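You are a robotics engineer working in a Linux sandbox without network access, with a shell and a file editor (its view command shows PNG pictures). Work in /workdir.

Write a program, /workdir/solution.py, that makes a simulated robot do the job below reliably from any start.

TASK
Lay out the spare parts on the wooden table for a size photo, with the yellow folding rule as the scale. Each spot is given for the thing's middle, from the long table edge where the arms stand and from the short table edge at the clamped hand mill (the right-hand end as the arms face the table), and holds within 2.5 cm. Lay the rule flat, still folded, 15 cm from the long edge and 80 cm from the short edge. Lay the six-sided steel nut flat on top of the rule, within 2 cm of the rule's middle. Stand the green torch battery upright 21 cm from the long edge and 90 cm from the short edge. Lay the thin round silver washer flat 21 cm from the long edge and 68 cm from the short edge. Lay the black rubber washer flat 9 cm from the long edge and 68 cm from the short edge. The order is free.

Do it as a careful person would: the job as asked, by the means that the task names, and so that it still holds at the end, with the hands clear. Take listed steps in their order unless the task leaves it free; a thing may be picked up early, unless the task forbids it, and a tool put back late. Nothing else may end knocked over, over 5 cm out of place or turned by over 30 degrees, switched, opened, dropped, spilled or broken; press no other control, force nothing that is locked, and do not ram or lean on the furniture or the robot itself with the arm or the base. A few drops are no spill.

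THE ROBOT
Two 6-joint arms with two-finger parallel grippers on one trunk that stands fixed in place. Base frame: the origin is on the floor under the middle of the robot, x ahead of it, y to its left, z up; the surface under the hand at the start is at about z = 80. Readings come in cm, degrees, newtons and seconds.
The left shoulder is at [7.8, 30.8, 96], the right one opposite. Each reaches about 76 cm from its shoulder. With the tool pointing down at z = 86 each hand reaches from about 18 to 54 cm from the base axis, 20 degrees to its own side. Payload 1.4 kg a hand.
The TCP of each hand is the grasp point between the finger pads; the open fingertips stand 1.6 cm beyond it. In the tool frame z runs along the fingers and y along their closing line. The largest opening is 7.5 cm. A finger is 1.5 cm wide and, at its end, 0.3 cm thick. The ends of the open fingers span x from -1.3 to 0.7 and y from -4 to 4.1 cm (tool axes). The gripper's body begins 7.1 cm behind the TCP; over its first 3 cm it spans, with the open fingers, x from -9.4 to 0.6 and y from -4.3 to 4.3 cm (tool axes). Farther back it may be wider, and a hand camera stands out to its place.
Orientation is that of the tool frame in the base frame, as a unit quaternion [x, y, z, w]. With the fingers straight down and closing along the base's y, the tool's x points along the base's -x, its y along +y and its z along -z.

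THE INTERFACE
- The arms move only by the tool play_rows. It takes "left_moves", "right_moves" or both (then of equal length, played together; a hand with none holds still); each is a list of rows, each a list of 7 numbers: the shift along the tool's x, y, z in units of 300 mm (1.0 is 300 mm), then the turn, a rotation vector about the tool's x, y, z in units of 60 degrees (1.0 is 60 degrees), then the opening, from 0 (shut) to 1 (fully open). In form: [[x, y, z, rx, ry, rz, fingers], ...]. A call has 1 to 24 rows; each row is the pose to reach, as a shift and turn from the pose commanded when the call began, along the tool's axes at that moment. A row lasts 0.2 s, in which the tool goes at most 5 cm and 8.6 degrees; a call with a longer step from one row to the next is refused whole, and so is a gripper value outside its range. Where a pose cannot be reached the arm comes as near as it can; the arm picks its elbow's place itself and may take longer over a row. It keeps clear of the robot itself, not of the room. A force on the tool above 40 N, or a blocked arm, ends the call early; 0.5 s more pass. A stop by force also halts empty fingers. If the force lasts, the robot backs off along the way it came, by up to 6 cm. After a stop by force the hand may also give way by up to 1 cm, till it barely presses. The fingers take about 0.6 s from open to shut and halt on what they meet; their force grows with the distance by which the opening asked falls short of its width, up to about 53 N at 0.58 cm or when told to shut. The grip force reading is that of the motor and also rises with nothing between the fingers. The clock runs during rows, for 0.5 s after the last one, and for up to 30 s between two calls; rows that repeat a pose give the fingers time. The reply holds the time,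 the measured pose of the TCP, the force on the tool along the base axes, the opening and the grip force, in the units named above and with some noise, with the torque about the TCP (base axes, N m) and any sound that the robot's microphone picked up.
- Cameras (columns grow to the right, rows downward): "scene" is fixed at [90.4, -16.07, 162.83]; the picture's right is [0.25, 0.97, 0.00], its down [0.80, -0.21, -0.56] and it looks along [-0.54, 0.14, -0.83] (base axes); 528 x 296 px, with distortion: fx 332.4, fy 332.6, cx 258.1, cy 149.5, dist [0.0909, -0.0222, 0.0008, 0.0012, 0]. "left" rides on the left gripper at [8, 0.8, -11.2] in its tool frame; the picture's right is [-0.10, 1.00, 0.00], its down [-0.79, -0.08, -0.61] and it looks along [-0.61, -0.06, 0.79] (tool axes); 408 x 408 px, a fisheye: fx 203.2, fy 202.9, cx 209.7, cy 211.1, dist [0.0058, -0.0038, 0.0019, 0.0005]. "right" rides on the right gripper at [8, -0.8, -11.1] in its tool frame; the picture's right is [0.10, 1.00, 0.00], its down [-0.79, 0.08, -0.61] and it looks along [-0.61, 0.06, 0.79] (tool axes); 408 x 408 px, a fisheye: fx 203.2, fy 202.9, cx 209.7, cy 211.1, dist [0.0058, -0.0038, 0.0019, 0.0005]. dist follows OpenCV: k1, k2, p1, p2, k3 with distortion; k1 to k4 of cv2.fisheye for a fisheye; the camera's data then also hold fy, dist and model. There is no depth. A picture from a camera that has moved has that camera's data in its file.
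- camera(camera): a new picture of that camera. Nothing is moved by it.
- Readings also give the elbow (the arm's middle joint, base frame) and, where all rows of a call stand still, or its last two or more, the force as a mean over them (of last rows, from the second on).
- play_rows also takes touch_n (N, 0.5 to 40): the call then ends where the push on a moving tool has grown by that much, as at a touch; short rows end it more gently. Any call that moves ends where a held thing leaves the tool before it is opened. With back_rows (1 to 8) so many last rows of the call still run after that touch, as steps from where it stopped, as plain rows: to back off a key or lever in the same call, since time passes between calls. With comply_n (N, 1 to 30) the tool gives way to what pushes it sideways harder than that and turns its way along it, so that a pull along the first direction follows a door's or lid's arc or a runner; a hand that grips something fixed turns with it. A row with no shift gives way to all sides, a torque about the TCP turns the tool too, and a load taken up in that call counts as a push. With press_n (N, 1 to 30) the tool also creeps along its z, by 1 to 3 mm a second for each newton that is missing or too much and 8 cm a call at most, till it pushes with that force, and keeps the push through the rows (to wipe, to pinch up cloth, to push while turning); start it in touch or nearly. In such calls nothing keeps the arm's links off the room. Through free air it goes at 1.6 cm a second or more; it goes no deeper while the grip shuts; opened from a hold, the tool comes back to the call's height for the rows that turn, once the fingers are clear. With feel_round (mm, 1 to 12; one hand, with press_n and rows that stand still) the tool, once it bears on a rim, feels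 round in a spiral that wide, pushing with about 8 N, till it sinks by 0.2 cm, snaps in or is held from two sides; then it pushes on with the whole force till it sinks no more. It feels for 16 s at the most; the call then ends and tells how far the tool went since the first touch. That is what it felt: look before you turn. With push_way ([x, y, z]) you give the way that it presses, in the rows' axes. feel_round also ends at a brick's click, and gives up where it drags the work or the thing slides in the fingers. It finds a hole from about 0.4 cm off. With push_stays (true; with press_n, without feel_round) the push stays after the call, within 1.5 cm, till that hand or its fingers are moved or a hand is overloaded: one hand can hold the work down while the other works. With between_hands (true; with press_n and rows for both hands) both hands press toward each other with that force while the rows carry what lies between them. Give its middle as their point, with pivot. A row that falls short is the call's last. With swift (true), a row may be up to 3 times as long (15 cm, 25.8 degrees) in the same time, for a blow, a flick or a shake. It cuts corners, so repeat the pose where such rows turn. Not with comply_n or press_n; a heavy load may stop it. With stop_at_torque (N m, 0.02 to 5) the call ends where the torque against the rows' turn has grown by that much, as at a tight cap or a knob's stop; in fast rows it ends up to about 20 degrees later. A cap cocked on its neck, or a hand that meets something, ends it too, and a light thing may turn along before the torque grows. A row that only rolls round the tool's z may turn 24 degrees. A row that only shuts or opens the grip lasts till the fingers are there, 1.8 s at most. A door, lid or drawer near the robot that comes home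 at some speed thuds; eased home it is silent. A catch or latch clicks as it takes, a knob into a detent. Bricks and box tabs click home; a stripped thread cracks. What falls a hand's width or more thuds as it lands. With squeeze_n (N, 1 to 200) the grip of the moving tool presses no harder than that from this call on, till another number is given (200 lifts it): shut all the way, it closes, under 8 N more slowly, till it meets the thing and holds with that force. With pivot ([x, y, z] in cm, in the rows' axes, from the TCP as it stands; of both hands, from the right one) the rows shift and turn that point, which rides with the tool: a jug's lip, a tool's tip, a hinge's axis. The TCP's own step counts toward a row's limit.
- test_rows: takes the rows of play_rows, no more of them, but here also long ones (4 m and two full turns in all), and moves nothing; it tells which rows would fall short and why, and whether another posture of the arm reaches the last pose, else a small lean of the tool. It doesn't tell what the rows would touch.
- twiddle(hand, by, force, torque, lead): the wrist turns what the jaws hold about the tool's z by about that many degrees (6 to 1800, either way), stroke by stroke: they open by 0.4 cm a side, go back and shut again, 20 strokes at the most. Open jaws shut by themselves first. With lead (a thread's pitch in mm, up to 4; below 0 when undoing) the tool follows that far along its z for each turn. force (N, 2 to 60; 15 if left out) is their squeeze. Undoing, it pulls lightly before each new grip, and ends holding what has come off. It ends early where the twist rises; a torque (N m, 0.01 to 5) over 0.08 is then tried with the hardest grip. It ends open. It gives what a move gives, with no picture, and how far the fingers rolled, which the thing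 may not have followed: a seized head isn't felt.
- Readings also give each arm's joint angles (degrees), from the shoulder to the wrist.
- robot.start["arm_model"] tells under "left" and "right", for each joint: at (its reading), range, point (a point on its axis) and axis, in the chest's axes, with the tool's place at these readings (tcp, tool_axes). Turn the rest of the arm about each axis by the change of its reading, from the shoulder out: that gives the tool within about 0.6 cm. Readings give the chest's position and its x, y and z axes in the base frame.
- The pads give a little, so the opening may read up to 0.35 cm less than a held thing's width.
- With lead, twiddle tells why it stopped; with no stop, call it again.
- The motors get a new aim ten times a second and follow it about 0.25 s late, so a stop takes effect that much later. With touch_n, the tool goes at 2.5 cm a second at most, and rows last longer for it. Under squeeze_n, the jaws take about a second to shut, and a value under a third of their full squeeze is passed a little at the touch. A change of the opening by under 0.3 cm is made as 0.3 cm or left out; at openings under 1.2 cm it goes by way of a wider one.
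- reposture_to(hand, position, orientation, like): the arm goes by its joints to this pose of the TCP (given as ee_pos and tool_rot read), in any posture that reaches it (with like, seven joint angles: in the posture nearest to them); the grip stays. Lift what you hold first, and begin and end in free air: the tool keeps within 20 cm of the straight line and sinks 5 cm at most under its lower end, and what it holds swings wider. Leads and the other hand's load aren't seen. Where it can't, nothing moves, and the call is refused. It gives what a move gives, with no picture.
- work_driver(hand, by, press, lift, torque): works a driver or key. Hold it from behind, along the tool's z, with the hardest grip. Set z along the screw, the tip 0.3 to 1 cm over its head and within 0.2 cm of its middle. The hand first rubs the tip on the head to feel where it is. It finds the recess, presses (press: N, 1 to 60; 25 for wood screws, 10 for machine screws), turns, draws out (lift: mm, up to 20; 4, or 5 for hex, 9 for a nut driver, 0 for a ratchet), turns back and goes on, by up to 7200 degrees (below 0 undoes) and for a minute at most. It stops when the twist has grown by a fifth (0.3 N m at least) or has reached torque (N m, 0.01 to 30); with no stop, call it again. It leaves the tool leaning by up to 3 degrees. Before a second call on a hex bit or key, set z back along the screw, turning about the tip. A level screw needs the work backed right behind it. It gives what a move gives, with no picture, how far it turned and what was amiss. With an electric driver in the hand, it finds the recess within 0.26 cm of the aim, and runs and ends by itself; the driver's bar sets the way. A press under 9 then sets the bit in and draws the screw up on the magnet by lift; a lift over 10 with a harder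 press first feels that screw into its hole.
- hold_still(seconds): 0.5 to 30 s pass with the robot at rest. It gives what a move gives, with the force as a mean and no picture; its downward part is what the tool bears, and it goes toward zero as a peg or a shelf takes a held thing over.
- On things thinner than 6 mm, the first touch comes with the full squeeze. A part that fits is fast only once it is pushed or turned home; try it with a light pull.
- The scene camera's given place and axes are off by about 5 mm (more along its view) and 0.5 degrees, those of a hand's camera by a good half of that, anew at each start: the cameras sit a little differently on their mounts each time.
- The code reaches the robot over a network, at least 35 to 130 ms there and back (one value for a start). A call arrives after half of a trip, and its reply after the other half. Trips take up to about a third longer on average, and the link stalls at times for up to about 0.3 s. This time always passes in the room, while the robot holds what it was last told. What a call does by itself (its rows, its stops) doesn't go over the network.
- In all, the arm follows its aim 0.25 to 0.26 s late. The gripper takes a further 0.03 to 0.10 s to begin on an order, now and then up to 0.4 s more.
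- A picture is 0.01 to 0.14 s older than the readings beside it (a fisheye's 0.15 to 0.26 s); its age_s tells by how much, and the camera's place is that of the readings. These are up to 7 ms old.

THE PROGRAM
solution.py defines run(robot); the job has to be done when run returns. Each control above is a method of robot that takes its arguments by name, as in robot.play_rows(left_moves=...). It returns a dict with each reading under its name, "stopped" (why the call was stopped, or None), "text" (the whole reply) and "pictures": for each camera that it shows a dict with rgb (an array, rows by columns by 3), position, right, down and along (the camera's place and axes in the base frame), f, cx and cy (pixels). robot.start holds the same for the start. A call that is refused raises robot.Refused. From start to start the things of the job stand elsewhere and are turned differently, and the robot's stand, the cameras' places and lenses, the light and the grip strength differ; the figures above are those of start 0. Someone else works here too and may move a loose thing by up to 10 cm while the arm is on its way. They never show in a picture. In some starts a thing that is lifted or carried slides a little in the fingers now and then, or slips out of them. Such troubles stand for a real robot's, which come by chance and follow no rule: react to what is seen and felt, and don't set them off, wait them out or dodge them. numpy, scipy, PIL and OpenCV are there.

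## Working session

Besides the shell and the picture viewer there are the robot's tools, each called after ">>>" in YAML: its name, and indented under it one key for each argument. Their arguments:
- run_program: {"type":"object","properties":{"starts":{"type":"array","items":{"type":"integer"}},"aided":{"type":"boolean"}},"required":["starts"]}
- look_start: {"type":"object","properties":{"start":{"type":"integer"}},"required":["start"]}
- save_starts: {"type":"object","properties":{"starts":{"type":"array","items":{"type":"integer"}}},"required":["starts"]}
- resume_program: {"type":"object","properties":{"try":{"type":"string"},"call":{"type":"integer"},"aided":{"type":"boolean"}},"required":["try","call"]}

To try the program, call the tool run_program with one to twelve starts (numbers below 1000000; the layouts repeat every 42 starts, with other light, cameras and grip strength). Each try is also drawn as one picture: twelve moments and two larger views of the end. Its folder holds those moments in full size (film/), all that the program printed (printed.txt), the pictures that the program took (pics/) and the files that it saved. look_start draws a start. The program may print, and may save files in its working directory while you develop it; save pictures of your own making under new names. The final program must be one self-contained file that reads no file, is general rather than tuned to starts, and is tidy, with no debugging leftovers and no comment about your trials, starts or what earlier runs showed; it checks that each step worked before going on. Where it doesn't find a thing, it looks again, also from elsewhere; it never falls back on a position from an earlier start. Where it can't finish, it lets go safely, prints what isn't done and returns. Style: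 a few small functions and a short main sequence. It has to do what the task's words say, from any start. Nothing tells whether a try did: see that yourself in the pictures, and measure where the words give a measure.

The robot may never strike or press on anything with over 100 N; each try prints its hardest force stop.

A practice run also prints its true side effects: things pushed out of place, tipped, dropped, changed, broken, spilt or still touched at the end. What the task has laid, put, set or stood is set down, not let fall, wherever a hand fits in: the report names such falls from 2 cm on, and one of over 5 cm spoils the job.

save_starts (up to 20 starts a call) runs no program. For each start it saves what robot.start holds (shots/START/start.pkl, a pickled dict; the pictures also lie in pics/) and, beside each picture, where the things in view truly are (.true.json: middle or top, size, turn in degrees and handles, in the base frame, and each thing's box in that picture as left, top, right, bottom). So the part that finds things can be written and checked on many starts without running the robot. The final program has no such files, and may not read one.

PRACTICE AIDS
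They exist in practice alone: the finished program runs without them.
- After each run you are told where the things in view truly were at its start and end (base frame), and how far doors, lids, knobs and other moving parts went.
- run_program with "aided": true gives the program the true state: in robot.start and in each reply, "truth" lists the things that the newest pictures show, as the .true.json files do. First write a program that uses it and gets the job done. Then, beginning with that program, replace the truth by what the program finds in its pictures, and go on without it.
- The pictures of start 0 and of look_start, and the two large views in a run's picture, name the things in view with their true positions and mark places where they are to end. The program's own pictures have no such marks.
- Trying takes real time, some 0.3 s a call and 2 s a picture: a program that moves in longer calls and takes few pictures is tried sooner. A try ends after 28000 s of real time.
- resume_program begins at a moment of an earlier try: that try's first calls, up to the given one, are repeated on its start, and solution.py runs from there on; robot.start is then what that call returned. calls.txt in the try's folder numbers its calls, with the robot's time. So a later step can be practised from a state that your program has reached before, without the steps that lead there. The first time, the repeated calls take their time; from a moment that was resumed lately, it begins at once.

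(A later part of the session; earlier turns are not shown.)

>>> run_program:
  starts: [111,112,113,114,115,126,127,128,129,130,131,132]
  aided: true

```text
start 111: the program ran to its end; ended at 255 s after 187 calls; force stops 0; side effects: none; picture: runs/035_start111/film.png
truly, at the start (base frame, cm): folding rule middle [50.0, 13.0, 80.1], turned 150.0 degrees; work table middle [77.5, -3.0, 40.0], turned 90.0 degrees; large nut middle [61.4, -22.6, 80.4], turned 89.0 degrees; torch battery middle [53.2, 26.6, 83.0], turned 14.0 degrees; steel washer middle [39.9, -30.6, 80.1], turned 22.0 degrees; tap washer middle [36.8, -34.7, 80.2], turned -5.0 degrees; striped table cloth middle [55.9, 64.8, 80.1], its own corners [[71.3, 56.7, 80.1], [71.1, 57.5, 80.3], [41.3, 57.2, 80.2], [41.2, 57.4, 80.1]], 54% lying open; last rule leg middle [50.0, 13.0, 81.5], turned to 0.0 degrees (shut 0.0, open 180.0); fourth rule leg middle [50.0, 13.0, 81.2], turned to 0.0 degrees (shut 0.0, open 180.0); third rule leg middle [50.0, 13.0, 80.8], turned to -0.0 degrees (shut 0.0, open 180.0); second rule leg middle [50.0, 13.0, 80.5], turned to -0.0 degrees (shut 0.0, open 180.0)
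truly, at the end (base frame, cm): folding rule middle [50.0, -2.8, 80.1], turned 180.0 degrees; work table middle [77.5, -3.0, 40.0], turned 90.0 degrees; large nut middle [49.9, -2.9, 82.1], turned 62.0 degrees; torch battery middle [55.3, 7.5, 83.0], turned -14.0 degrees; steel washer middle [56.1, -15.1, 80.1], turned 51.0 degrees; tap washer middle [44.1, -15.1, 80.2], turned 37.0 degrees; last rule leg middle [50.0, -2.8, 81.5], turned to -0.0 degrees (shut 0.0, open 180.0); fourth rule leg middle [50.0, -2.8, 81.2], turned to 0.0 degrees (shut 0.0, open 180.0); third rule leg middle [50.0, -2.8, 80.8], turned to 0.0 degrees (shut 0.0, open 180.0); second rule leg middle [50.0, -2.8, 80.5], turned to 0.0 degrees (shut 0.0, open 180.0); water jug middle [50.7, -70.9, 88.5], turned -70.0 degrees; yellow dishcloth middle [68.3, 33.9, 81.9], its own corners [[64.0, 23.9, 80.1], [71.6, 33.8, 80.1], [67.3, 43.8, 80.1], [73.2, 32.0, 83.5]], 37% lying open
truly, parts that move: last rule leg turns from 0 (shut) to 180 (open) degrees: 0 at the start, 0 to 0 on the way, -0 at the end; fourth rule leg turns from 0 (shut) to 180 (open) degrees: 0 at the start, 0 to 0 on the way, 0 at the end; third rule leg turns from 0 (shut) to 180 (open) degrees: -0 at the start, -0 to -0 on the way, 0 at the end; second rule leg turns from 0 (shut) to 180 (open) degrees: -0 at the start, -0 to -0 on the way, 0 at the end
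All five things are in place.

start 112: the program ran to its end; ended at 276 s after 195 calls; force stops 0; side effects: none; picture: runs/035_start112/film.png
truly, at the start (base frame, cm): folding rule middle [45.0, 8.0, 80.1], turned 150.0 degrees; work table middle [72.5, -8.0, 40.0], turned 90.0 degrees; large nut middle [48.7, -38.2, 80.4], turned 28.0 degrees; torch battery middle [46.0, 22.6, 83.0], turned 43.0 degrees; steel washer middle [40.1, -20.7, 80.1], turned 172.0 degrees; tap washer middle [31.1, -16.9, 80.2], turned -103.0 degrees; last rule leg middle [45.0, 8.0, 81.5], turned to 0.0 degrees (shut 0.0, open 180.0); fourth rule leg middle [45.0, 8.0, 81.2], turned to 0.0 degrees (shut 0.0, open 180.0); third rule leg middle [45.0, 8.0, 80.8], turned to -0.0 degrees (shut 0.0, open 180.0); second rule leg middle [45.0, 8.0, 80.5], turned to -0.0 degrees (shut 0.0, open 180.0); yellow dishcloth middle [63.3, 28.9, 81.9], its own corners [[59.0, 18.9, 80.1], [66.6, 28.8, 80.1], [62.3, 38.8, 80.1], [68.2, 27.0, 83.5]], 37% lying open; striped table cloth middle [50.9, 59.8, 80.1], its own corners [[66.4, 51.7, 80.1], [66.1, 52.5, 80.3], [36.3, 52.2, 80.2], [36.2, 52.4, 80.1]], 54% lying open; flat bread roll middle [68.9, -14.3, 82.3]; half lime middle [67.0, -38.0, 80.9], turned 90.0 degrees; bread plate middle [69.0, -14.0, 80.9], turned 90.0 degrees
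truly, at the end (base frame, cm): folding rule middle [45.3, -8.0, 80.1], turned 157.0 degrees; work table middle [72.5, -8.0, 40.0], turned 90.0 degrees; large nut middle [45.2, -8.0, 82.1], turned 14.0 degrees; torch battery middle [50.5, 2.5, 83.0], turned 22.0 degrees; steel washer middle [51.2, -19.6, 80.1], turned 170.0 degrees; tap washer middle [39.1, -19.9, 80.2], turned -87.0 degrees; last rule leg middle [45.3, -8.0, 81.5], turned to 0.0 degrees (shut 0.0, open 180.0); fourth rule leg middle [45.3, -8.0, 81.2], turned to 0.0 degrees (shut 0.0, open 180.0); third rule leg middle [45.3, -8.0, 80.8], turned to 0.0 degrees (shut 0.0, open 180.0); second rule leg middle [45.3, -8.0, 80.5], turned to 0.0 degrees (shut 0.0, open 180.0); striped table cloth middle [50.9, 59.8, 80.1], its own corners [[66.4, 51.7, 80.1], [66.1, 52.5, 80.3], [36.3, 52.2, 80.2], [36.2, 52.4, 80.1]], 54% lying open; yellow dishcloth middle [63.3, 28.9, 81.9], its own corners [[59.0, 18.9, 80.1], [66.6, 28.8, 80.1], [62.3, 38.8, 80.1], [68.2, 27.0, 83.5]], 37% lying open; half lime middle [67.0, -38.0, 80.9], turned 90.0 degrees; half lime middle [67.0, -43.0, 80.9], turned 90.0 degrees
truly, parts that move: last rule leg turns from 0 (shut) to 180 (open) degrees: 0 at the start, 0 to 0 on the way, 0 at the end; fourth rule leg turns from 0 (shut) to 180 (open) degrees: 0 at the start, 0 to 0 on the way, 0 at the end; third rule leg turns from 0 (shut) to 180 (open) degrees: -0 at the start, -0 to -0 on the way, 0 at the end; second rule leg turns from 0 (shut) to 180 (open) degrees: -0 at the start, -0 to -0 on the way, 0 at the end; citrus press ram slides from 0 (shut) to 47 (open) mm: 0 at the start, 0 to 0 on the way, 0 at the end; lime squeezer handle turns from 0 (shut) to 115 (open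) degrees: -0 at the start, -0 to -0 on the way, -0 at the end
All five things are in place.

start 113: the program ran to its end; ended at 273 s after 192 calls; force stops 0; side effects: none; picture: runs/035_start113/film.png
truly, at the start (base frame, cm): folding rule middle [45.0, 13.0, 80.1], turned 150.0 degrees; work table middle [72.5, -3.0, 40.0], turned 90.0 degrees; large nut middle [41.2, -15.1, 80.4], turned 178.0 degrees; torch battery middle [41.4, 23.7, 83.0], turned -107.0 degrees; steel washer middle [39.4, -12.2, 80.1], turned 109.0 degrees; tap washer middle [52.8, -22.9, 80.2], turned 165.0 degrees; last rule leg middle [45.0, 13.0, 81.5], turned to 0.0 degrees (shut 0.0, open 180.0); fourth rule leg middle [45.0, 13.0, 81.2], turned to 0.0 degrees (shut 0.0, open 180.0); striped table cloth middle [50.9, 64.8, 80.1], its own corners [[66.3, 56.7, 80.1], [66.1, 57.5, 80.3], [36.3, 57.2, 80.2], [36.2, 57.4, 80.1]], 54% lying open; third rule leg middle [45.0, 13.0, 80.8], turned to -0.0 degrees (shut 0.0, open 180.0); second rule leg middle [45.0, 13.0, 80.5], turned to -0.0 degrees (shut 0.0, open 180.0); yellow dishcloth middle [63.3, 33.9, 81.9], its own corners [[59.0, 23.9, 80.1], [66.6, 33.8, 80.1], [62.3, 43.8, 80.1], [68.2, 32.0, 83.5]], 37% lying open
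truly, at the end (base frame, cm): folding rule middle [45.2, -2.6, 80.1], turned 180.0 degrees; work table middle [72.5, -3.0, 40.0], turned 90.0 degrees; large nut middle [45.0, -2.9, 82.1], turned 150.0 degrees; torch battery middle [50.6, 7.5, 83.0], turned -125.0 degrees; steel washer middle [51.2, -14.8, 80.1], turned -24.0 degrees; tap washer middle [39.2, -14.8, 80.2], turned -154.0 degrees; yellow dishcloth middle [63.3, 33.9, 81.9], its own corners [[59.0, 23.9, 80.1], [66.6, 33.8, 80.1], [62.3, 43.8, 80.1], [68.2, 32.0, 83.5]], 37% lying open; last rule leg middle [45.2, -2.6, 81.5], turned to 0.0 degrees (shut 0.0, open 180.0); fourth rule leg middle [45.2, -2.6, 81.2], turned to 0.0 degrees (shut 0.0, open 180.0); third rule leg middle [45.2, -2.6, 80.8], turned to 0.0 degrees (shut 0.0, open 180.0); second rule leg middle [45.2, -2.6, 80.5], turned to 0.0 degrees (shut 0.0, open 180.0); water jug middle [45.7, -70.9, 88.5], turned -70.0 degrees; half lime middle [67.0, -33.0, 80.9], turned 90.0 degrees; striped table cloth middle [50.9, 64.8, 80.1], its own corners [[66.3, 56.7, 80.1], [66.1, 57.5, 80.3], [36.3, 57.2, 80.2], [36.2, 57.4, 80.1]], 54% lying open; half lime middle [67.0, -38.0, 80.9], turned 90.0 degrees; spoon middle [65.0, -50.0, 80.3], turned -170.0 degrees
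truly, parts that move: last rule leg turns from 0 (shut) to 180 (open) degrees: 0 at the start, 0 to 0 on the way, 0 at the end; fourth rule leg turns from 0 (shut) to 180 (open) degrees: 0 at the start, 0 to 0 on the way, 0 at the end; third rule leg turns from 0 (shut) to 180 (open) degrees: -0 at the start, -0 to -0 on the way, 0 at the end; second rule leg turns from 0 (shut) to 180 (open) degrees: -0 at the start, -0 to -0 on the way, 0 at the end
All five things are in place.

start 114: the program ran to its end; ended at 294 s after 227 calls; force stops 0; side effects: none; picture: runs/035_start114/film.png
truly, at the start (base frame, cm): folding rule middle [50.0, 13.0, 80.1], turned 150.0 degrees; work table middle [77.5, -3.0, 40.0], turned 90.0 degrees; large nut middle [57.1, -27.7, 80.4], turned 137.0 degrees; torch battery middle [42.1, 23.8, 83.0], turned -80.0 degrees; steel washer middle [54.8, -34.9, 80.1], turned 93.0 degrees; tap washer middle [44.5, -8.6, 80.2], turned 78.0 degrees; striped table cloth middle [55.9, 64.8, 80.1], its own corners [[71.4, 56.7, 80.1], [71.1, 57.5, 80.3], [41.3, 57.2, 80.2], [41.2, 57.4, 80.1]], 54% lying open; last rule leg middle [50.0, 13.0, 81.5], turned to 0.0 degrees (shut 0.0, open 180.0); fourth rule leg middle [50.0, 13.0, 81.2], turned to 0.0 degrees (shut 0.0, open 180.0); third rule leg middle [50.0, 13.0, 80.8], turned to -0.0 degrees (shut 0.0, open 180.0); second rule leg middle [50.0, 13.0, 80.5], turned to -0.0 degrees (shut 0.0, open 180.0)
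truly, at the end (base frame, cm): folding rule middle [50.1, -3.5, 80.1], turned 173.0 degrees; work table middle [77.5, -3.0, 40.0], turned 90.0 degrees; large nut middle [50.0, -3.5, 82.1], turned 150.0 degrees; torch battery middle [55.3, 7.2, 83.0], turned -97.0 degrees; steel washer middle [56.0, -15.2, 80.1], turned 126.0 degrees; tap washer middle [44.2, -15.4, 80.2], turned 69.0 degrees; last rule leg middle [50.1, -3.5, 81.5], turned to 0.0 degrees (shut 0.0, open 180.0); fourth rule leg middle [50.1, -3.5, 81.2], turned to 0.0 degrees (shut 0.0, open 180.0); third rule leg middle [50.1, -3.5, 80.8], turned to 0.0 degrees (shut 0.0, open 180.0); second rule leg middle [50.1, -3.5, 80.5], turned to 0.0 degrees (shut 0.0, open 180.0); yellow dishcloth middle [68.3, 33.9, 81.9], its own corners [[64.0, 23.9, 80.1], [71.6, 33.8, 80.1], [67.3, 43.8, 80.1], [73.2, 32.0, 83.5]], 37% lying open; water jug middle [50.7, -71.0, 88.5], turned -70.0 degrees
truly, parts that move: last rule leg turns from 0 (shut) to 180 (open) degrees: 0 at the start, 0 to 0 on the way, 0 at the end; fourth rule leg turns from 0 (shut) to 180 (open) degrees: 0 at the start, 0 to 0 on the way, 0 at the end; third rule leg turns from 0 (shut) to 180 (open) degrees: -0 at the start, -0 to -0 on the way, 0 at the end; second rule leg turns from 0 (shut) to 180 (open) degrees: -0 at the start, -0 to -0 on the way, 0 at the end
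All five things are in place.

start 115: the program ran to its end; ended at 262 s after 193 calls; force stops 0; side effects: none; picture: runs/035_start115/film.png
truly, at the start (base frame, cm): folding rule middle [45.0, 13.0, 80.1], turned 150.0 degrees; work table middle [72.5, -3.0, 40.0], turned 90.0 degrees; large nut middle [55.6, -19.0, 80.4], turned 162.0 degrees; torch battery middle [34.7, 21.0, 83.0], turned -3.0 degrees; steel washer middle [37.2, -18.1, 80.1], turned 138.0 degrees; tap washer middle [38.3, -11.3, 80.2], turned -36.0 degrees; striped table cloth middle [50.9, 64.8, 80.1], its own corners [[66.3, 56.7, 80.1], [66.1, 57.5, 80.3], [36.3, 57.2, 80.2], [36.2, 57.4, 80.1]], 54% lying open; last rule leg middle [45.0, 13.0, 81.5], turned to 0.0 degrees (shut 0.0, open 180.0); fourth rule leg middle [45.0, 13.0, 81.2], turned to 0.0 degrees (shut 0.0, open 180.0); third rule leg middle [45.0, 13.0, 80.8], turned to -0.0 degrees (shut 0.0, open 180.0); second rule leg middle [45.0, 13.0, 80.5], turned to -0.0 degrees (shut 0.0, open 180.0); yellow dishcloth middle [63.3, 33.9, 81.9], its own corners [[59.0, 23.9, 80.1], [66.6, 33.8, 80.1], [62.3, 43.8, 80.1], [68.2, 32.0, 83.5]], 37% lying open
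truly, at the end (base frame, cm): folding rule middle [45.0, -2.7, 80.1], turned -172.0 degrees; work table middle [72.5, -3.0, 40.0], turned 90.0 degrees; large nut middle [44.8, -2.8, 82.1], turned 151.0 degrees; torch battery middle [50.5, 7.2, 83.0], turned -12.0 degrees; steel washer middle [51.1, -14.9, 80.1], turned 152.0 degrees; tap washer middle [39.1, -14.9, 80.2], turned -44.0 degrees; yellow dishcloth middle [63.3, 33.9, 81.9], its own corners [[59.0, 23.9, 80.1], [66.6, 33.8, 80.1], [62.3, 43.8, 80.1], [68.2, 32.0, 83.5]], 37% lying open; last rule leg middle [45.0, -2.7, 81.5], turned to 0.0 degrees (shut 0.0, open 180.0); fourth rule leg middle [45.0, -2.7, 81.2], turned to 0.0 degrees (shut 0.0, open 180.0); third rule leg middle [45.0, -2.7, 80.8], turned to 0.0 degrees (shut 0.0, open 180.0); second rule leg middle [45.0, -2.7, 80.5], turned to 0.0 degrees (shut 0.0, open 180.0); water jug middle [45.7, -70.9, 88.5], turned -70.0 degrees; half lime middle [67.0, -33.0, 80.9], turned 90.0 degrees; striped table cloth middle [50.9, 64.8, 80.1], its own corners [[66.3, 56.7, 80.1], [66.1, 57.5, 80.3], [36.3, 57.2, 80.2], [36.2, 57.4, 80.1]], 54% lying open; half lime middle [67.0, -38.0, 80.9], turned 90.0 degrees; spoon middle [65.0, -50.0, 80.3], turned -170.0 degrees
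truly, parts that move: last rule leg turns from 0 (shut) to 180 (open) degrees: 0 at the start, 0 to 0 on the way, 0 at the end; fourth rule leg turns from 0 (shut) to 180 (open) degrees: 0 at the start, 0 to 0 on the way, 0 at the end; third rule leg turns from 0 (shut) to 180 (open) degrees: -0 at the start, -0 to -0 on the way, 0 at the end; second rule leg turns from 0 (shut) to 180 (open) degrees: -0 at the start, -0 to -0 on the way, 0 at the end
All five things are in place.

start 126: the program ran to its end; ended at 327 s after 234 calls; force stops 0; side effects: none; picture: runs/035_start126/film.png
truly, at the start (base frame, cm): folding rule middle [45.0, 13.0, 80.1], turned 150.0 degrees; work table middle [72.5, -3.0, 40.0], turned 90.0 degrees; large nut middle [63.4, -25.5, 80.4], turned -153.0 degrees; torch battery middle [50.8, 23.6, 83.0], turned 37.0 degrees; steel washer middle [34.8, -32.8, 80.1], turned -127.0 degrees; tap washer middle [35.6, -20.8, 80.2], turned 118.0 degrees; striped table cloth middle [50.9, 64.8, 80.1], its own corners [[66.3, 56.7, 80.1], [66.1, 57.5, 80.3], [36.3, 57.2, 80.2], [36.2, 57.4, 80.1]], 54% lying open; last rule leg middle [45.0, 13.0, 81.5], turned to 0.0 degrees (shut 0.0, open 180.0); fourth rule leg middle [45.0, 13.0, 81.2], turned to 0.0 degrees (shut 0.0, open 180.0); third rule leg middle [45.0, 13.0, 80.8], turned to -0.0 degrees (shut 0.0, open 180.0); second rule leg middle [45.0, 13.0, 80.5], turned to -0.0 degrees (shut 0.0, open 180.0); yellow dishcloth middle [63.3, 33.9, 81.9], its own corners [[59.0, 23.9, 80.1], [66.6, 33.8, 80.1], [62.3, 43.8, 80.1], [68.2, 32.0, 83.5]], 37% lying open; flat bread roll middle [68.9, -9.3, 82.3]
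truly, at the end (base frame, cm): folding rule middle [45.3, -2.9, 80.1], turned 180.0 degrees; work table middle [72.5, -3.0, 40.0], turned 90.0 degrees; large nut middle [45.0, -3.1, 82.1], turned -175.0 degrees; torch battery middle [50.6, 7.1, 83.0], turned 21.0 degrees; steel washer middle [51.1, -15.1, 80.1], turned -165.0 degrees; tap washer middle [39.2, -15.0, 80.2], turned 127.0 degrees; yellow dishcloth middle [63.3, 33.9, 81.9], its own corners [[59.0, 23.9, 80.1], [66.6, 33.8, 80.1], [62.3, 43.8, 80.1], [68.2, 32.0, 83.5]], 37% lying open; last rule leg middle [45.3, -2.9, 81.5], turned to 0.0 degrees (shut 0.0, open 180.0); fourth rule leg middle [45.3, -2.9, 81.2], turned to 0.0 degrees (shut 0.0, open 180.0); third rule leg middle [45.3, -2.9, 80.8], turned to 0.0 degrees (shut 0.0, open 180.0); second rule leg middle [45.3, -2.9, 80.5], turned to 0.0 degrees (shut 0.0, open 180.0); water jug middle [45.7, -70.9, 88.5], turned -70.0 degrees; striped table cloth middle [50.9, 64.8, 80.1], its own corners [[66.3, 56.7, 80.1], [66.1, 57.5, 80.3], [36.3, 57.2, 80.2], [36.2, 57.4, 80.1]], 54% lying open; half lime middle [67.0, -33.0, 80.9], turned 90.0 degrees; half lime middle [67.0, -38.0, 80.9], turned 90.0 degrees; spoon middle [65.0, -50.0, 80.3], turned -170.0 degrees
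truly, parts that move: last rule leg turns from 0 (shut) to 180 (open) degrees: 0 at the start, 0 to 0 on the way, 0 at the end; fourth rule leg turns from 0 (shut) to 180 (open) degrees: 0 at the start, 0 to 0 on the way, 0 at the end; third rule leg turns from 0 (shut) to 180 (open) degrees: -0 at the start, -0 to -0 on the way, 0 at the end; second rule leg turns from 0 (shut) to 180 (open) degrees: -0 at the start, -0 to -0 on the way, 0 at the end
All five things are in place.

start 127: the program ran to its end; ended at 255 s after 191 calls; force stops 0; side effects: none; picture: runs/035_start127/film.png
truly, at the start (base frame, cm): folding rule middle [45.0, 8.0, 80.1], turned 150.0 degrees; work table middle [72.5, -8.0, 40.0], turned 90.0 degrees; large nut middle [53.7, -16.7, 80.4], turned -41.0 degrees; torch battery middle [52.5, 29.4, 83.0], turned 42.0 degrees; steel washer middle [57.0, -35.1, 80.1], turned 51.0 degrees; tap washer middle [43.6, -36.8, 80.2], turned 108.0 degrees; striped table cloth middle [50.9, 59.8, 80.1], its own corners [[66.3, 51.7, 80.1], [66.1, 52.5, 80.3], [36.3, 52.2, 80.2], [36.2, 52.4, 80.1]], 54% lying open; last rule leg middle [45.0, 8.0, 81.5], turned to 0.0 degrees (shut 0.0, open 180.0); fourth rule leg middle [45.0, 8.0, 81.2], turned to 0.0 degrees (shut 0.0, open 180.0); third rule leg middle [45.0, 8.0, 80.8], turned to -0.0 degrees (shut 0.0, open 180.0); second rule leg middle [45.0, 8.0, 80.5], turned to -0.0 degrees (shut 0.0, open 180.0); yellow dishcloth middle [63.3, 28.9, 81.9], its own corners [[59.0, 18.9, 80.1], [66.6, 28.8, 80.1], [62.3, 38.8, 80.1], [68.2, 27.0, 83.5]], 37% lying open
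truly, at the end (base frame, cm): folding rule middle [45.4, -8.3, 80.1], turned 173.0 degrees; work table middle [72.5, -8.0, 40.0], turned 90.0 degrees; large nut middle [45.1, -8.3, 82.1], turned -122.0 degrees; torch battery middle [50.8, 1.9, 83.0], turned 10.0 degrees; steel washer middle [51.5, -20.3, 80.1], turned 54.0 degrees; tap washer middle [39.3, -20.2, 80.2], turned 131.0 degrees; last rule leg middle [45.4, -8.3, 81.5], turned to 0.0 degrees (shut 0.0, open 180.0); fourth rule leg middle [45.4, -8.3, 81.2], turned to 0.0 degrees (shut 0.0, open 180.0); third rule leg middle [45.4, -8.3, 80.8], turned to 0.0 degrees (shut 0.0, open 180.0); second rule leg middle [45.4, -8.3, 80.5], turned to 0.0 degrees (shut 0.0, open 180.0); yellow dishcloth middle [63.3, 28.9, 81.9], its own corners [[59.0, 18.9, 80.1], [66.6, 28.8, 80.1], [62.3, 38.8, 80.1], [68.2, 27.0, 83.5]], 37% lying open; striped table cloth middle [50.9, 59.8, 80.1], its own corners [[66.3, 51.7, 80.1], [66.1, 52.5, 80.3], [36.3, 52.2, 80.2], [36.2, 52.4, 80.1]], 54% lying open; half lime middle [67.0, -38.0, 80.9], turned 90.0 degrees; half lime middle [67.0, -43.0, 80.9], turned 90.0 degrees
truly, parts that move: last rule leg turns from 0 (shut) to 180 (open) degrees: 0 at the start, 0 to 0 on the way, 0 at the end; fourth rule leg turns from 0 (shut) to 180 (open) degrees: 0 at the start, 0 to 0 on the way, 0 at the end; third rule leg turns from 0 (shut) to 180 (open) degrees: -0 at the start, -0 to -0 on the way, 0 at the end; second rule leg turns from 0 (shut) to 180 (open) degrees: -0 at the start, -0 to -0 on the way, 0 at the end
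All five things are in place.

start 128: the program ran to its end; ended at 357 s after 270 calls; force stops 0; side effects: none; picture: runs/035_start128/film.png
truly, at the start (base frame, cm): folding rule middle [50.0, 13.0, 80.1], turned 150.0 degrees; work table middle [77.5, -3.0, 40.0], turned 90.0 degrees; large nut middle [60.3, -15.5, 80.4], turned -100.0 degrees; torch battery middle [52.8, 25.0, 83.0], turned 85.0 degrees; steel washer middle [43.7, -13.0, 80.1], turned -73.0 degrees; tap washer middle [52.1, -10.2, 80.2], turned 94.0 degrees; last rule leg middle [50.0, 13.0, 81.5], turned to 0.0 degrees (shut 0.0, open 180.0); fourth rule leg middle [50.0, 13.0, 81.2], turned to 0.0 degrees (shut 0.0, open 180.0); third rule leg middle [50.0, 13.0, 80.8], turned to -0.0 degrees (shut 0.0, open 180.0); second rule leg middle [50.0, 13.0, 80.5], turned to -0.0 degrees (shut 0.0, open 180.0); striped table cloth middle [55.9, 64.8, 80.1], its own corners [[71.3, 56.7, 80.1], [71.1, 57.5, 80.3], [41.3, 57.2, 80.2], [41.2, 57.4, 80.1]], 54% lying open
truly, at the end (base frame, cm): folding rule middle [50.2, -2.6, 80.1], turned 180.0 degrees; work table middle [77.5, -3.0, 40.0], turned 90.0 degrees; large nut middle [50.3, -2.8, 82.1], turned -89.0 degrees; torch battery middle [55.3, 7.7, 83.0], turned 66.0 degrees; steel washer middle [56.3, -14.5, 80.1], turned -54.0 degrees; tap washer middle [44.1, -14.6, 80.2], turned 94.0 degrees; last rule leg middle [50.2, -2.6, 81.5], turned to 0.1 degrees (shut 0.0, open 180.0); fourth rule leg middle [50.2, -2.6, 81.2], turned to 0.1 degrees (shut 0.0, open 180.0); third rule leg middle [50.2, -2.6, 80.8], turned to 0.1 degrees (shut 0.0, open 180.0); second rule leg middle [50.2, -2.6, 80.5], turned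 to 0.0 degrees (shut 0.0, open 180.0); yellow dishcloth middle [68.3, 33.9, 81.9], its own corners [[64.0, 23.9, 80.1], [71.6, 33.8, 80.1], [67.3, 43.8, 80.1], [73.2, 32.0, 83.5]], 37% lying open; water jug middle [50.7, -70.9, 88.5], turned -70.0 degrees
truly, parts that move: last rule leg turns from 0 (shut) to 180 (open) degrees: 0 at the start, 0 to 0.1 on the way, 0.1 at the end; fourth rule leg turns from 0 (shut) to 180 (open) degrees: 0 at the start, 0 to 0.1 on the way, 0.1 at the end; third rule leg turns from 0 (shut) to 180 (open) degrees: -0 at the start, -0 to 0.1 on the way, 0.1 at the end; second rule leg turns from 0 (shut) to 180 (open) degrees: -0 at the start, -0 to 0.1 on the way, 0 at the end
All five things are in place.

start 129: the program ran to its end; ended at 253 s after 184 calls; force stops 0; side effects: none; picture: runs/035_start129/film.png
truly, at the start (base frame, cm): folding rule middle [50.0, 18.0, 80.1], turned 150.0 degrees; work table middle [77.5, 2.0, 40.0], turned 90.0 degrees; large nut middle [54.2, -26.0, 80.4], turned 15.0 degrees; torch battery middle [42.1, 38.5, 83.0], turned -163.0 degrees; steel washer middle [48.4, -29.6, 80.1], turned -55.0 degrees; tap washer middle [39.8, -19.8, 80.2], turned 80.0 degrees; last rule leg middle [50.0, 18.0, 81.5], turned to 0.0 degrees (shut 0.0, open 180.0); fourth rule leg middle [50.0, 18.0, 81.2], turned to 0.0 degrees (shut 0.0, open 180.0); third rule leg middle [50.0, 18.0, 80.8], turned to -0.0 degrees (shut 0.0, open 180.0); second rule leg middle [50.0, 18.0, 80.5], turned to -0.0 degrees (shut 0.0, open 180.0); striped table cloth middle [55.9, 69.8, 80.1], its own corners [[71.3, 61.7, 80.1], [71.1, 62.5, 80.3], [41.3, 62.2, 80.2], [41.2, 62.4, 80.1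]], 54% lying open
truly, at the end (base frame, cm): folding rule middle [50.1, 2.1, 80.1], turned 180.0 degrees; work table middle [77.5, 2.0, 40.0], turned 90.0 degrees; large nut middle [50.0, 2.1, 82.1], turned 7.0 degrees; torch battery middle [55.1, 12.3, 83.0], turned 162.0 degrees; steel washer middle [56.2, -9.9, 80.1], turned -50.0 degrees; tap washer middle [44.1, -10.2, 80.2], turned 92.0 degrees; water jug middle [50.7, -65.9, 88.5], turned -70.0 degrees; last rule leg middle [50.1, 2.1, 81.5], turned to 0.1 degrees (shut 0.0, open 180.0); fourth rule leg middle [50.1, 2.1, 81.2], turned to 0.0 degrees (shut 0.0, open 180.0); third rule leg middle [50.1, 2.1, 80.8], turned to 0.1 degrees (shut 0.0, open 180.0); second rule leg middle [50.1, 2.1, 80.5], turned to 0.0 degrees (shut 0.0, open 180.0); yellow dishcloth middle [68.3, 38.9, 81.9], its own corners [[64.0, 28.9, 80.1], [71.6, 38.8, 80.1], [67.3, 48.8, 80.1], [73.2, 37.0, 83.5]], 37% lying open
truly, parts that move: last rule leg turns from 0 (shut) to 180 (open) degrees: 0 at the start, 0 to 0.1 on the way, 0.1 at the end; fourth rule leg turns from 0 (shut) to 180 (open) degrees: 0 at the start, 0 to 0 on the way, 0 at the end; third rule leg turns from 0 (shut) to 180 (open) degrees: -0 at the start, -0 to 0.1 on the way, 0.1 at the end; second rule leg turns from 0 (shut) to 180 (open) degrees: -0 at the start, -0 to -0 on the way, 0 at the end
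All five things are in place.

start 130: the program ran to its end; ended at 253 s after 183 calls; force stops 0; side effects: none; picture: runs/035_start130/film.png
truly, at the start (base frame, cm): folding rule middle [45.0, 18.0, 80.1], turned 150.0 degrees; work table middle [72.5, 2.0, 40.0], turned 90.0 degrees; large nut middle [45.7, -18.5, 80.4], turned 40.0 degrees; torch battery middle [59.0, 22.8, 83.0], turned 89.0 degrees; steel washer middle [46.4, -29.8, 80.1], turned -129.0 degrees; tap washer middle [37.4, -23.7, 80.2], turned 115.0 degrees; last rule leg middle [45.0, 18.0, 81.5], turned to 0.0 degrees (shut 0.0, open 180.0); fourth rule leg middle [45.0, 18.0, 81.2], turned to 0.0 degrees (shut 0.0, open 180.0); third rule leg middle [45.0, 18.0, 80.8], turned to -0.0 degrees (shut 0.0, open 180.0); second rule leg middle [45.0, 18.0, 80.5], turned to -0.0 degrees (shut 0.0, open 180.0); striped table cloth middle [50.9, 69.8, 80.1], its own corners [[66.3, 61.7, 80.1], [66.1, 62.5, 80.3], [36.3, 62.2, 80.2], [36.2, 62.4, 80.1]], 54% lying open; yellow dishcloth middle [63.3, 38.9, 81.9], its own corners [[59.0, 28.9, 80.1], [66.6, 38.8, 80.1], [62.3, 48.8, 80.1], [68.2, 37.0, 83.5]], 37% lying open; half lime middle [67.0, -28.0, 80.9], turned 90.0 degrees
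truly, at the end (base frame, cm): folding rule middle [45.2, 2.3, 80.1], turned -180.0 degrees; work table middle [72.5, 2.0, 40.0], turned 90.0 degrees; large nut middle [45.2, 2.3, 82.1], turned 37.0 degrees; torch battery middle [50.6, 12.1, 83.0], turned 75.0 degrees; steel washer middle [51.2, -10.0, 80.1], turned -120.0 degrees; tap washer middle [39.3, -9.9, 80.2], turned 136.0 degrees; water jug middle [45.7, -65.9, 88.5], turned -70.0 degrees; yellow dishcloth middle [63.3, 38.9, 81.9], its own corners [[59.0, 28.9, 80.1], [66.6, 38.8, 80.1], [62.3, 48.8, 80.1], [68.2, 37.0, 83.5]], 37% lying open; last rule leg middle [45.2, 2.3, 81.5], turned to 0.0 degrees (shut 0.0, open 180.0); fourth rule leg middle [45.2, 2.3, 81.2], turned to 0.0 degrees (shut 0.0, open 180.0); third rule leg middle [45.2, 2.3, 80.8], turned to 0.0 degrees (shut 0.0, open 180.0); second rule leg middle [45.2, 2.3, 80.5], turned to 0.0 degrees (shut 0.0, open 180.0); spoon middle [65.0, -45.0, 80.3], turned -170.0 degrees; half lime middle [67.0, -33.0, 80.9], turned 90.0 degrees; half lime middle [67.0, -28.0, 80.9], turned 90.0 degrees; teaspoon middle [65.0, 17.0, 80.3], turned 170.0 degrees
truly, parts that move: last rule leg turns from 0 (shut) to 180 (open) degrees: 0 at the start, 0 to 0 on the way, 0 at the end; fourth rule leg turns from 0 (shut) to 180 (open) degrees: 0 at the start, 0 to 0 on the way, 0 at the end; third rule leg turns from 0 (shut) to 180 (open) degrees: -0 at the start, -0 to 0.1 on the way, 0 at the end; second rule leg turns from 0 (shut) to 180 (open) degrees: -0 at the start, -0 to -0 on the way, 0 at the end
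All five things are in place.

start 131: the program ran to its end; ended at 291 s after 220 calls; force stops 0; side effects: none; picture: runs/035_start131/film.png
truly, at the start (base frame, cm): folding rule middle [45.0, 18.0, 80.1], turned 150.0 degrees; work table middle [72.5, 2.0, 40.0], turned 90.0 degrees; large nut middle [57.8, -9.5, 80.4], turned 18.0 degrees; torch battery middle [52.3, 32.6, 83.0], turned 145.0 degrees; steel washer middle [33.8, -26.4, 80.1], turned 95.0 degrees; tap washer middle [36.5, -11.4, 80.2], turned -10.0 degrees; last rule leg middle [45.0, 18.0, 81.5], turned to 0.0 degrees (shut 0.0, open 180.0); fourth rule leg middle [45.0, 18.0, 81.2], turned to 0.0 degrees (shut 0.0, open 180.0); third rule leg middle [45.0, 18.0, 80.8], turned to -0.0 degrees (shut 0.0, open 180.0); second rule leg middle [45.0, 18.0, 80.5], turned to -0.0 degrees (shut 0.0, open 180.0); striped table cloth middle [50.9, 69.8, 80.1], its own corners [[66.4, 61.7, 80.1], [66.1, 62.5, 80.3], [36.3, 62.2, 80.2], [36.2, 62.4, 80.1]], 54% lying open; yellow dishcloth middle [63.3, 38.9, 81.9], its own corners [[59.0, 28.9, 80.1], [66.6, 38.8, 80.1], [62.3, 48.8, 80.1], [68.2, 37.0, 83.5]], 37% lying open
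truly, at the end (base frame, cm): folding rule middle [45.5, 2.2, 80.1], turned 180.0 degrees; work table middle [72.5, 2.0, 40.0], turned 90.0 degrees; large nut middle [45.1, 2.3, 82.1], turned -21.0 degrees; torch battery middle [50.6, 12.4, 83.0], turned 120.0 degrees; steel washer middle [51.2, -9.9, 80.1], turned 96.0 degrees; tap washer middle [39.2, -9.8, 80.2], turned -1.0 degrees; water jug middle [45.7, -66.0, 88.5], turned -70.0 degrees; yellow dishcloth middle [63.3, 38.9, 81.9], its own corners [[59.0, 28.9, 80.1], [66.6, 38.8, 80.1], [62.3, 48.8, 80.1], [68.2, 37.0, 83.5]], 37% lying open; last rule leg middle [45.5, 2.2, 81.5], turned to 0.0 degrees (shut 0.0, open 180.0); fourth rule leg middle [45.5, 2.2, 81.2], turned to 0.0 degrees (shut 0.0, open 180.0); third rule leg middle [45.5, 2.2, 80.8], turned to 0.0 degrees (shut 0.0, open 180.0); second rule leg middle [45.5, 2.2, 80.5], turned to 0.0 degrees (shut 0.0, open 180.0); spoon middle [65.0, -45.0, 80.3], turned -170.0 degrees; half lime middle [67.0, -33.0, 80.9], turned 90.0 degrees; half lime middle [67.0, -28.0, 80.9], turned 90.0 degrees
truly, parts that move: last rule leg turns from 0 (shut) to 180 (open) degrees: 0 at the start, 0 to 0 on the way, 0 at the end; fourth rule leg turns from 0 (shut) to 180 (open) degrees: 0 at the start, 0 to 0 on the way, 0 at the end; third rule leg turns from 0 (shut) to 180 (open) degrees: -0 at the start, -0 to -0 on the way, 0 at the end; second rule leg turns from 0 (shut) to 180 (open) degrees: -0 at the start, -0 to -0 on the way, 0 at the end
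All five things are in place.

start 132: the program ran to its end; ended at 240 s after 169 calls; force stops 0; side effects: none; picture: runs/035_start132/film.png
truly, at the start (base frame, cm): folding rule middle [45.0, 13.0, 80.1], turned 150.0 degrees; work table middle [72.5, -3.0, 40.0], turned 90.0 degrees; large nut middle [55.5, -19.6, 80.4], turned -117.0 degrees; torch battery middle [46.1, 35.0, 83.0], turned 60.0 degrees; steel washer middle [44.0, -11.1, 80.1], turned -168.0 degrees; tap washer middle [50.1, -15.5, 80.2], turned -120.0 degrees; last rule leg middle [45.0, 13.0, 81.5], turned to 0.0 degrees (shut 0.0, open 180.0); fourth rule leg middle [45.0, 13.0, 81.2], turned to 0.0 degrees (shut 0.0, open 180.0); third rule leg middle [45.0, 13.0, 80.8], turned to -0.0 degrees (shut 0.0, open 180.0); second rule leg middle [45.0, 13.0, 80.5], turned to -0.0 degrees (shut 0.0, open 180.0); teaspoon middle [65.0, 12.0, 80.3], turned 170.0 degrees; yellow dishcloth middle [63.3, 33.9, 81.9], its own corners [[59.0, 23.9, 80.1], [66.6, 33.8, 80.1], [62.3, 43.8, 80.1], [68.2, 32.0, 83.5]], 37% lying open
truly, at the end (base frame, cm): folding rule middle [45.3, -2.6, 80.1], turned 180.0 degrees; work table middle [72.5, -3.0, 40.0], turned 90.0 degrees; large nut middle [45.2, -2.6, 82.1], turned -116.0 degrees; torch battery middle [50.5, 7.6, 83.0], turned 26.0 degrees; steel washer middle [52.3, -14.2, 80.1], turned -176.0 degrees; tap washer middle [39.1, -14.9, 80.2], turned -120.0 degrees; yellow dishcloth middle [63.3, 33.9, 81.9], its own corners [[59.0, 23.9, 80.1], [66.6, 33.8, 80.1], [62.3, 43.8, 80.1], [68.2, 32.0, 83.5]], 37% lying open; last rule leg middle [45.3, -2.5, 81.5], turned to 0.1 degrees (shut 0.0, open 180.0); fourth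 rule leg middle [45.3, -2.5, 81.2], turned to 0.0 degrees (shut 0.0, open 180.0); third rule leg middle [45.3, -2.5, 80.8], turned to 0.5 degrees (shut 0.0, open 180.0); second rule leg middle [45.3, -2.6, 80.5], turned to 0.0 degrees (shut 0.0, open 180.0); water jug middle [45.7, -70.9, 88.5], turned -70.0 degrees; striped table cloth middle [50.9, 64.8, 80.1], its own corners [[66.3, 56.7, 80.1], [66.1, 57.5, 80.3], [36.3, 57.2, 80.2], [36.2, 57.4, 80.1]], 54% lying open; half lime middle [67.0, -33.0, 80.9], turned 90.0 degrees; spoon middle [65.0, -50.0, 80.3], turned -170.0 degrees; half lime middle [67.0, -38.0, 80.9], turned 90.0 degrees
truly, parts that move: last rule leg turns from 0 (shut) to 180 (open) degrees: 0 at the start, 0 to 0.1 on the way, 0.1 at the end; fourth rule leg turns from 0 (shut) to 180 (open) degrees: 0 at the start, 0 to 0 on the way, 0 at the end; third rule leg turns from 0 (shut) to 180 (open) degrees: -0 at the start, -0 to 0.5 on the way, 0.5 at the end; second rule leg turns from 0 (shut) to 180 (open) degrees: -0 at the start, -0 to -0 on the way, 0 at the end
All five things are in place.
```

```bash
cd /workdir/dev; python3 events.py 035; grep -v "lower\|carried\|grain" ../runs/035_start132/notes.txt | cut -c1-180 | sed -n 6,60p
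```

```text
035_start111 188 OK  [0.2 0.9 0.1 0.1 0.1] fan 0.0 | 56:slide tap washer [-0.2 -0.7  0.2] tilt 1 open 1.7 | 82:slide steel washer [ 0.2 -0.9  0.4] tilt 2 open 2.18 | 85:STOP  the held thing left the too | 165:slide large nut [-0.3 -0.7  0.4] tilt 1 open 1.63
035_start112 196 OK  [0.3 0.7 0.4 0.1 0.1] fan 0.0 | 144:moved large nut [-2.7  4.6  0. ] tilt 0 | 145:moved large nut [-1.9  3.3  0. ] tilt 0
035_start113 193 OK  [0.4 0.6 0.3 0.3 0.4] fan 0.0 | 
035_start114 228 OK  [0.5 0.7 0.2 0.4 0.1] fan 0.0 | 
035_start115 194 OK  [0.3 0.5 0.1 0.1 0.2] fan 0.0 | 43:moved steel washer [ 3.7 -3.   0. ] tilt 0 | 44:moved steel washer [ 2.7 -2.1  0. ] tilt 0 | 116:slide folding rule [-0.6  0.6  0.5] tilt 1 open 1.57 | 171:slide large nut [-0.3 -0.9  0.1] tilt 1 open 1.86
035_start126 235 OK  [0.3 0.4 0.1 0.2 0.4] fan 0.0 | 117:moved torch battery [-5.5 -0.5  0. ] tilt 0 | 118:moved torch battery [-1.7 -0.2  0. ] tilt 0 | 178:MISS large nut | 216:slide large nut [0.  0.8 0. ] tilt 0 open 1.62
035_start127 192 OK  [0.5 0.2 0.6 0.4 0.3] fan 0.0 | 
035_start128 271 OK  [0.4 1.  0.6 0.4 0.2] fan 0.1 | 144:STOP  the held thing left the too | 144:slide steel washer [2.3 1.1 1. ] tilt 0 open 0.0 | 180:STOP  the held thing left the too | 180:MISS steel washer
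035_start129 185 OK  [0.1 0.9 0.2 0.2 0.1] fan 0.1 | 107:slide folding rule [ 0.6 -0.5 -0.1] tilt 2 open 1.57 | 132:slide torch battery [ 0.1 -0.8  0.1] tilt 0 open 3.08 | 161:slide large nut [-0.2 -0.9  0.3] tilt 1 open 1.61
035_start130 184 OK  [0.4 0.4 0.2 0.3 0. ] fan 0.0 | 
035_start131 221 OK  [0.5 0.6 0.2 0.3 0.4] fan 0.0 | 80:STOP  the held thing left the too | 80:slide steel washer [ 1.3 -0.6  1.5] tilt 0 open 0.78 | 97:STOP  the held thing left the too | 97:slide steel washer [0.1 0.  1.5] tilt 0 open 0.03 | 202:slide large nut [ 0.6  0.4 -0. ] tilt 1 open 1.84
035_start132 170 OK  [0.5 0.8 1.5 0.1 0.1] fan 0.5 | 67:moved steel washer [ 2.  -0.8  0. ] tilt 0 | 68:moved steel washer [ 6.3 -2.3  0. ] tilt 0
survey [ 30.52 -82.7 ] ('folding rule', array([45.2 , 13.04])) ('battery', array([46.61, 35.22])) ('silver washer', array([ 44.28, -11.18])) ('rubber washer', array([ 50.36, -15.51
TRANSFER 41 rubber washer right take [ 50.36 -15.51] 18 lean 0 2.4 put [ 39.52 -14.7 ] 25 1.8
confirm 45 rubber washer [(array([ 50.23, -15.61]), 0, 2.0, 0.0)] [ 2.59  3.55  3.47  3.8   2.3  -4.1  -4.7  -1.02]
confirm 48 rubber washer [(array([ 50.23, -15.61]), 0, 2.0, 0.0)] [ 2.16  3.73  1.79  4.51  3.47 -4.04 -6.7  -1.1 ]
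  gripped 1.66 [-0.08 -0.01 -0.07]
  lifted 1.5 2 1.66 
  let go [-0.21 -0.16  0.02]
confirm 64 rubber washer [(array([ 39.29, -14.87]), 0, 1.99, 0.0)] [ 2.55  3.56  3.44  4.28  3.72 -4.7  -4.43 -0.99]
TRANSFER 65 silver washer right take [ 44.28 -11.18] 26 lean 4 4.3 put [ 51.52 -14.7 ] 19 2.4
confirm 69 silver washer [(array([ 44.15, -11.38]), 0, -1.52, 0.0)] [-2.12  0.91 -0.05 -1.11  1.1  -0.27  1.17  0.57]
SEARCH silver washer [ 44.28 -11.18]
  pick silver washer [(49.9, 2, 53.0, -14.0), (0.5, 1, 65.0, 7.0), (-8.8, 4, 68.0, -33.0)]
  found Place(xy=array([ 52.58, -14.08]), yaw=0.0, z=80.0, score=np.float32(2.0), spread=0.0) 2
TRANSFER 77 folding rule left take [45.2  13.04] -30 lean 12 9.0 put [45.52 -2.7 ] 0 7.1
confirm 81 folding rule [(array([45.15, 13.02]), 150, 3.0, 0.0)] 
confirm 84 folding rule [(array([45.13, 12.99]), 150, 3.0, 0.0)] 
  gripped 1.56 [-0.06  0.12  0.14]
  lifted 2.4 2 1.56 
  let go [0.   0.04 0.23]
confirm 100 folding rule [(array([45.66, -2.58]), -180, 3.0, 0.0)] 
TRANSFER 101 battery left take [46.61 35.22] 7 lean 10 9.0 put [51.52  7.3 ] -27 4.4
confirm 104 battery [(array([46.6 , 35.17]), 0, 1.03, 0.0)] 
confirm 107 battery [(array([46.65, 35.01]), 0, 1.91, 0.0)] 
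  gripped 3.2 [-0.15  0.09 -0.07]
  lifted 1.5 4 3.2 
  let go [-0.24  0.14  0.08]
confirm 126 battery [(array([51.26,  7.39]), 0, 1.63, 0.0)] 
TRANSFER 127 steel nut right take [ 55.74 -19.65] 18 lean 12 2.3 put [45.66 -2.58] 5 4.0
confirm 131 steel nut [(array([ 55.64, -19.62]), -28, 1.64, 0.0)] [ 2.76  3.6   7.53  1.26  1.04 -3.95  3.38  0.6 ]
confirm 134 steel nut [(array([ 55.61, -19.66]), 25, 1.25, 0.0)] [ 1.35  2.31  4.2   1.65  2.46 -3.43 -3.01  0.25]
  gripped 1.62 [-0.32  0.02 -0.19]
  lifted 1.75 3 1.62 
confirm 149 folding rule [(array([45.44, -2.34]), 180, 3.0, 0.0), (array([45.42, -2.33]), -180, 2.23, 0.0)] 
  let go [-0.2  -0.14  0.19]
confirm 157 folding rule [(array([45.45, -2.38]), 180, 2.46, 0.0), (array([45.46, -2.38]), -180, 2.46, 0.0)] 
confirm 157 steel nut [(array([45.48, -2.47]), -25, 1.36, 0.0)] [ 2.07  2.07  3.85  1.94  0.97 -3.15 -3.02  0.36]
confirm 161 rubber washer [(array([ 39.36, -14.84]), 0, 1.43, 0.0)] [ 1.79  3.37  1.77  3.59  1.87 -3.62 -4.04 -0.43]
confirm 164 silver washer [(array([ 52.65, -14.31]), 0, 1.28, 0.0)] [ 1.82  3.92  2.56  1.82  0.68  4.26  4.81 -0.09]
confirm 164 folding rule [(array([45.73, -2.42]), -182, 2.23, 0.0)] 
confirm 164 steel nut [(array([45.65, -2.67]), -28, 2.0, 0.0)] [ 3.23  3.16  6.07  2.57  3.07 -3.21  1.42  0.91]
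confirm 168 battery [(array([51.2 ,  7.33]), 0, 0.99, 0.0)] 
```

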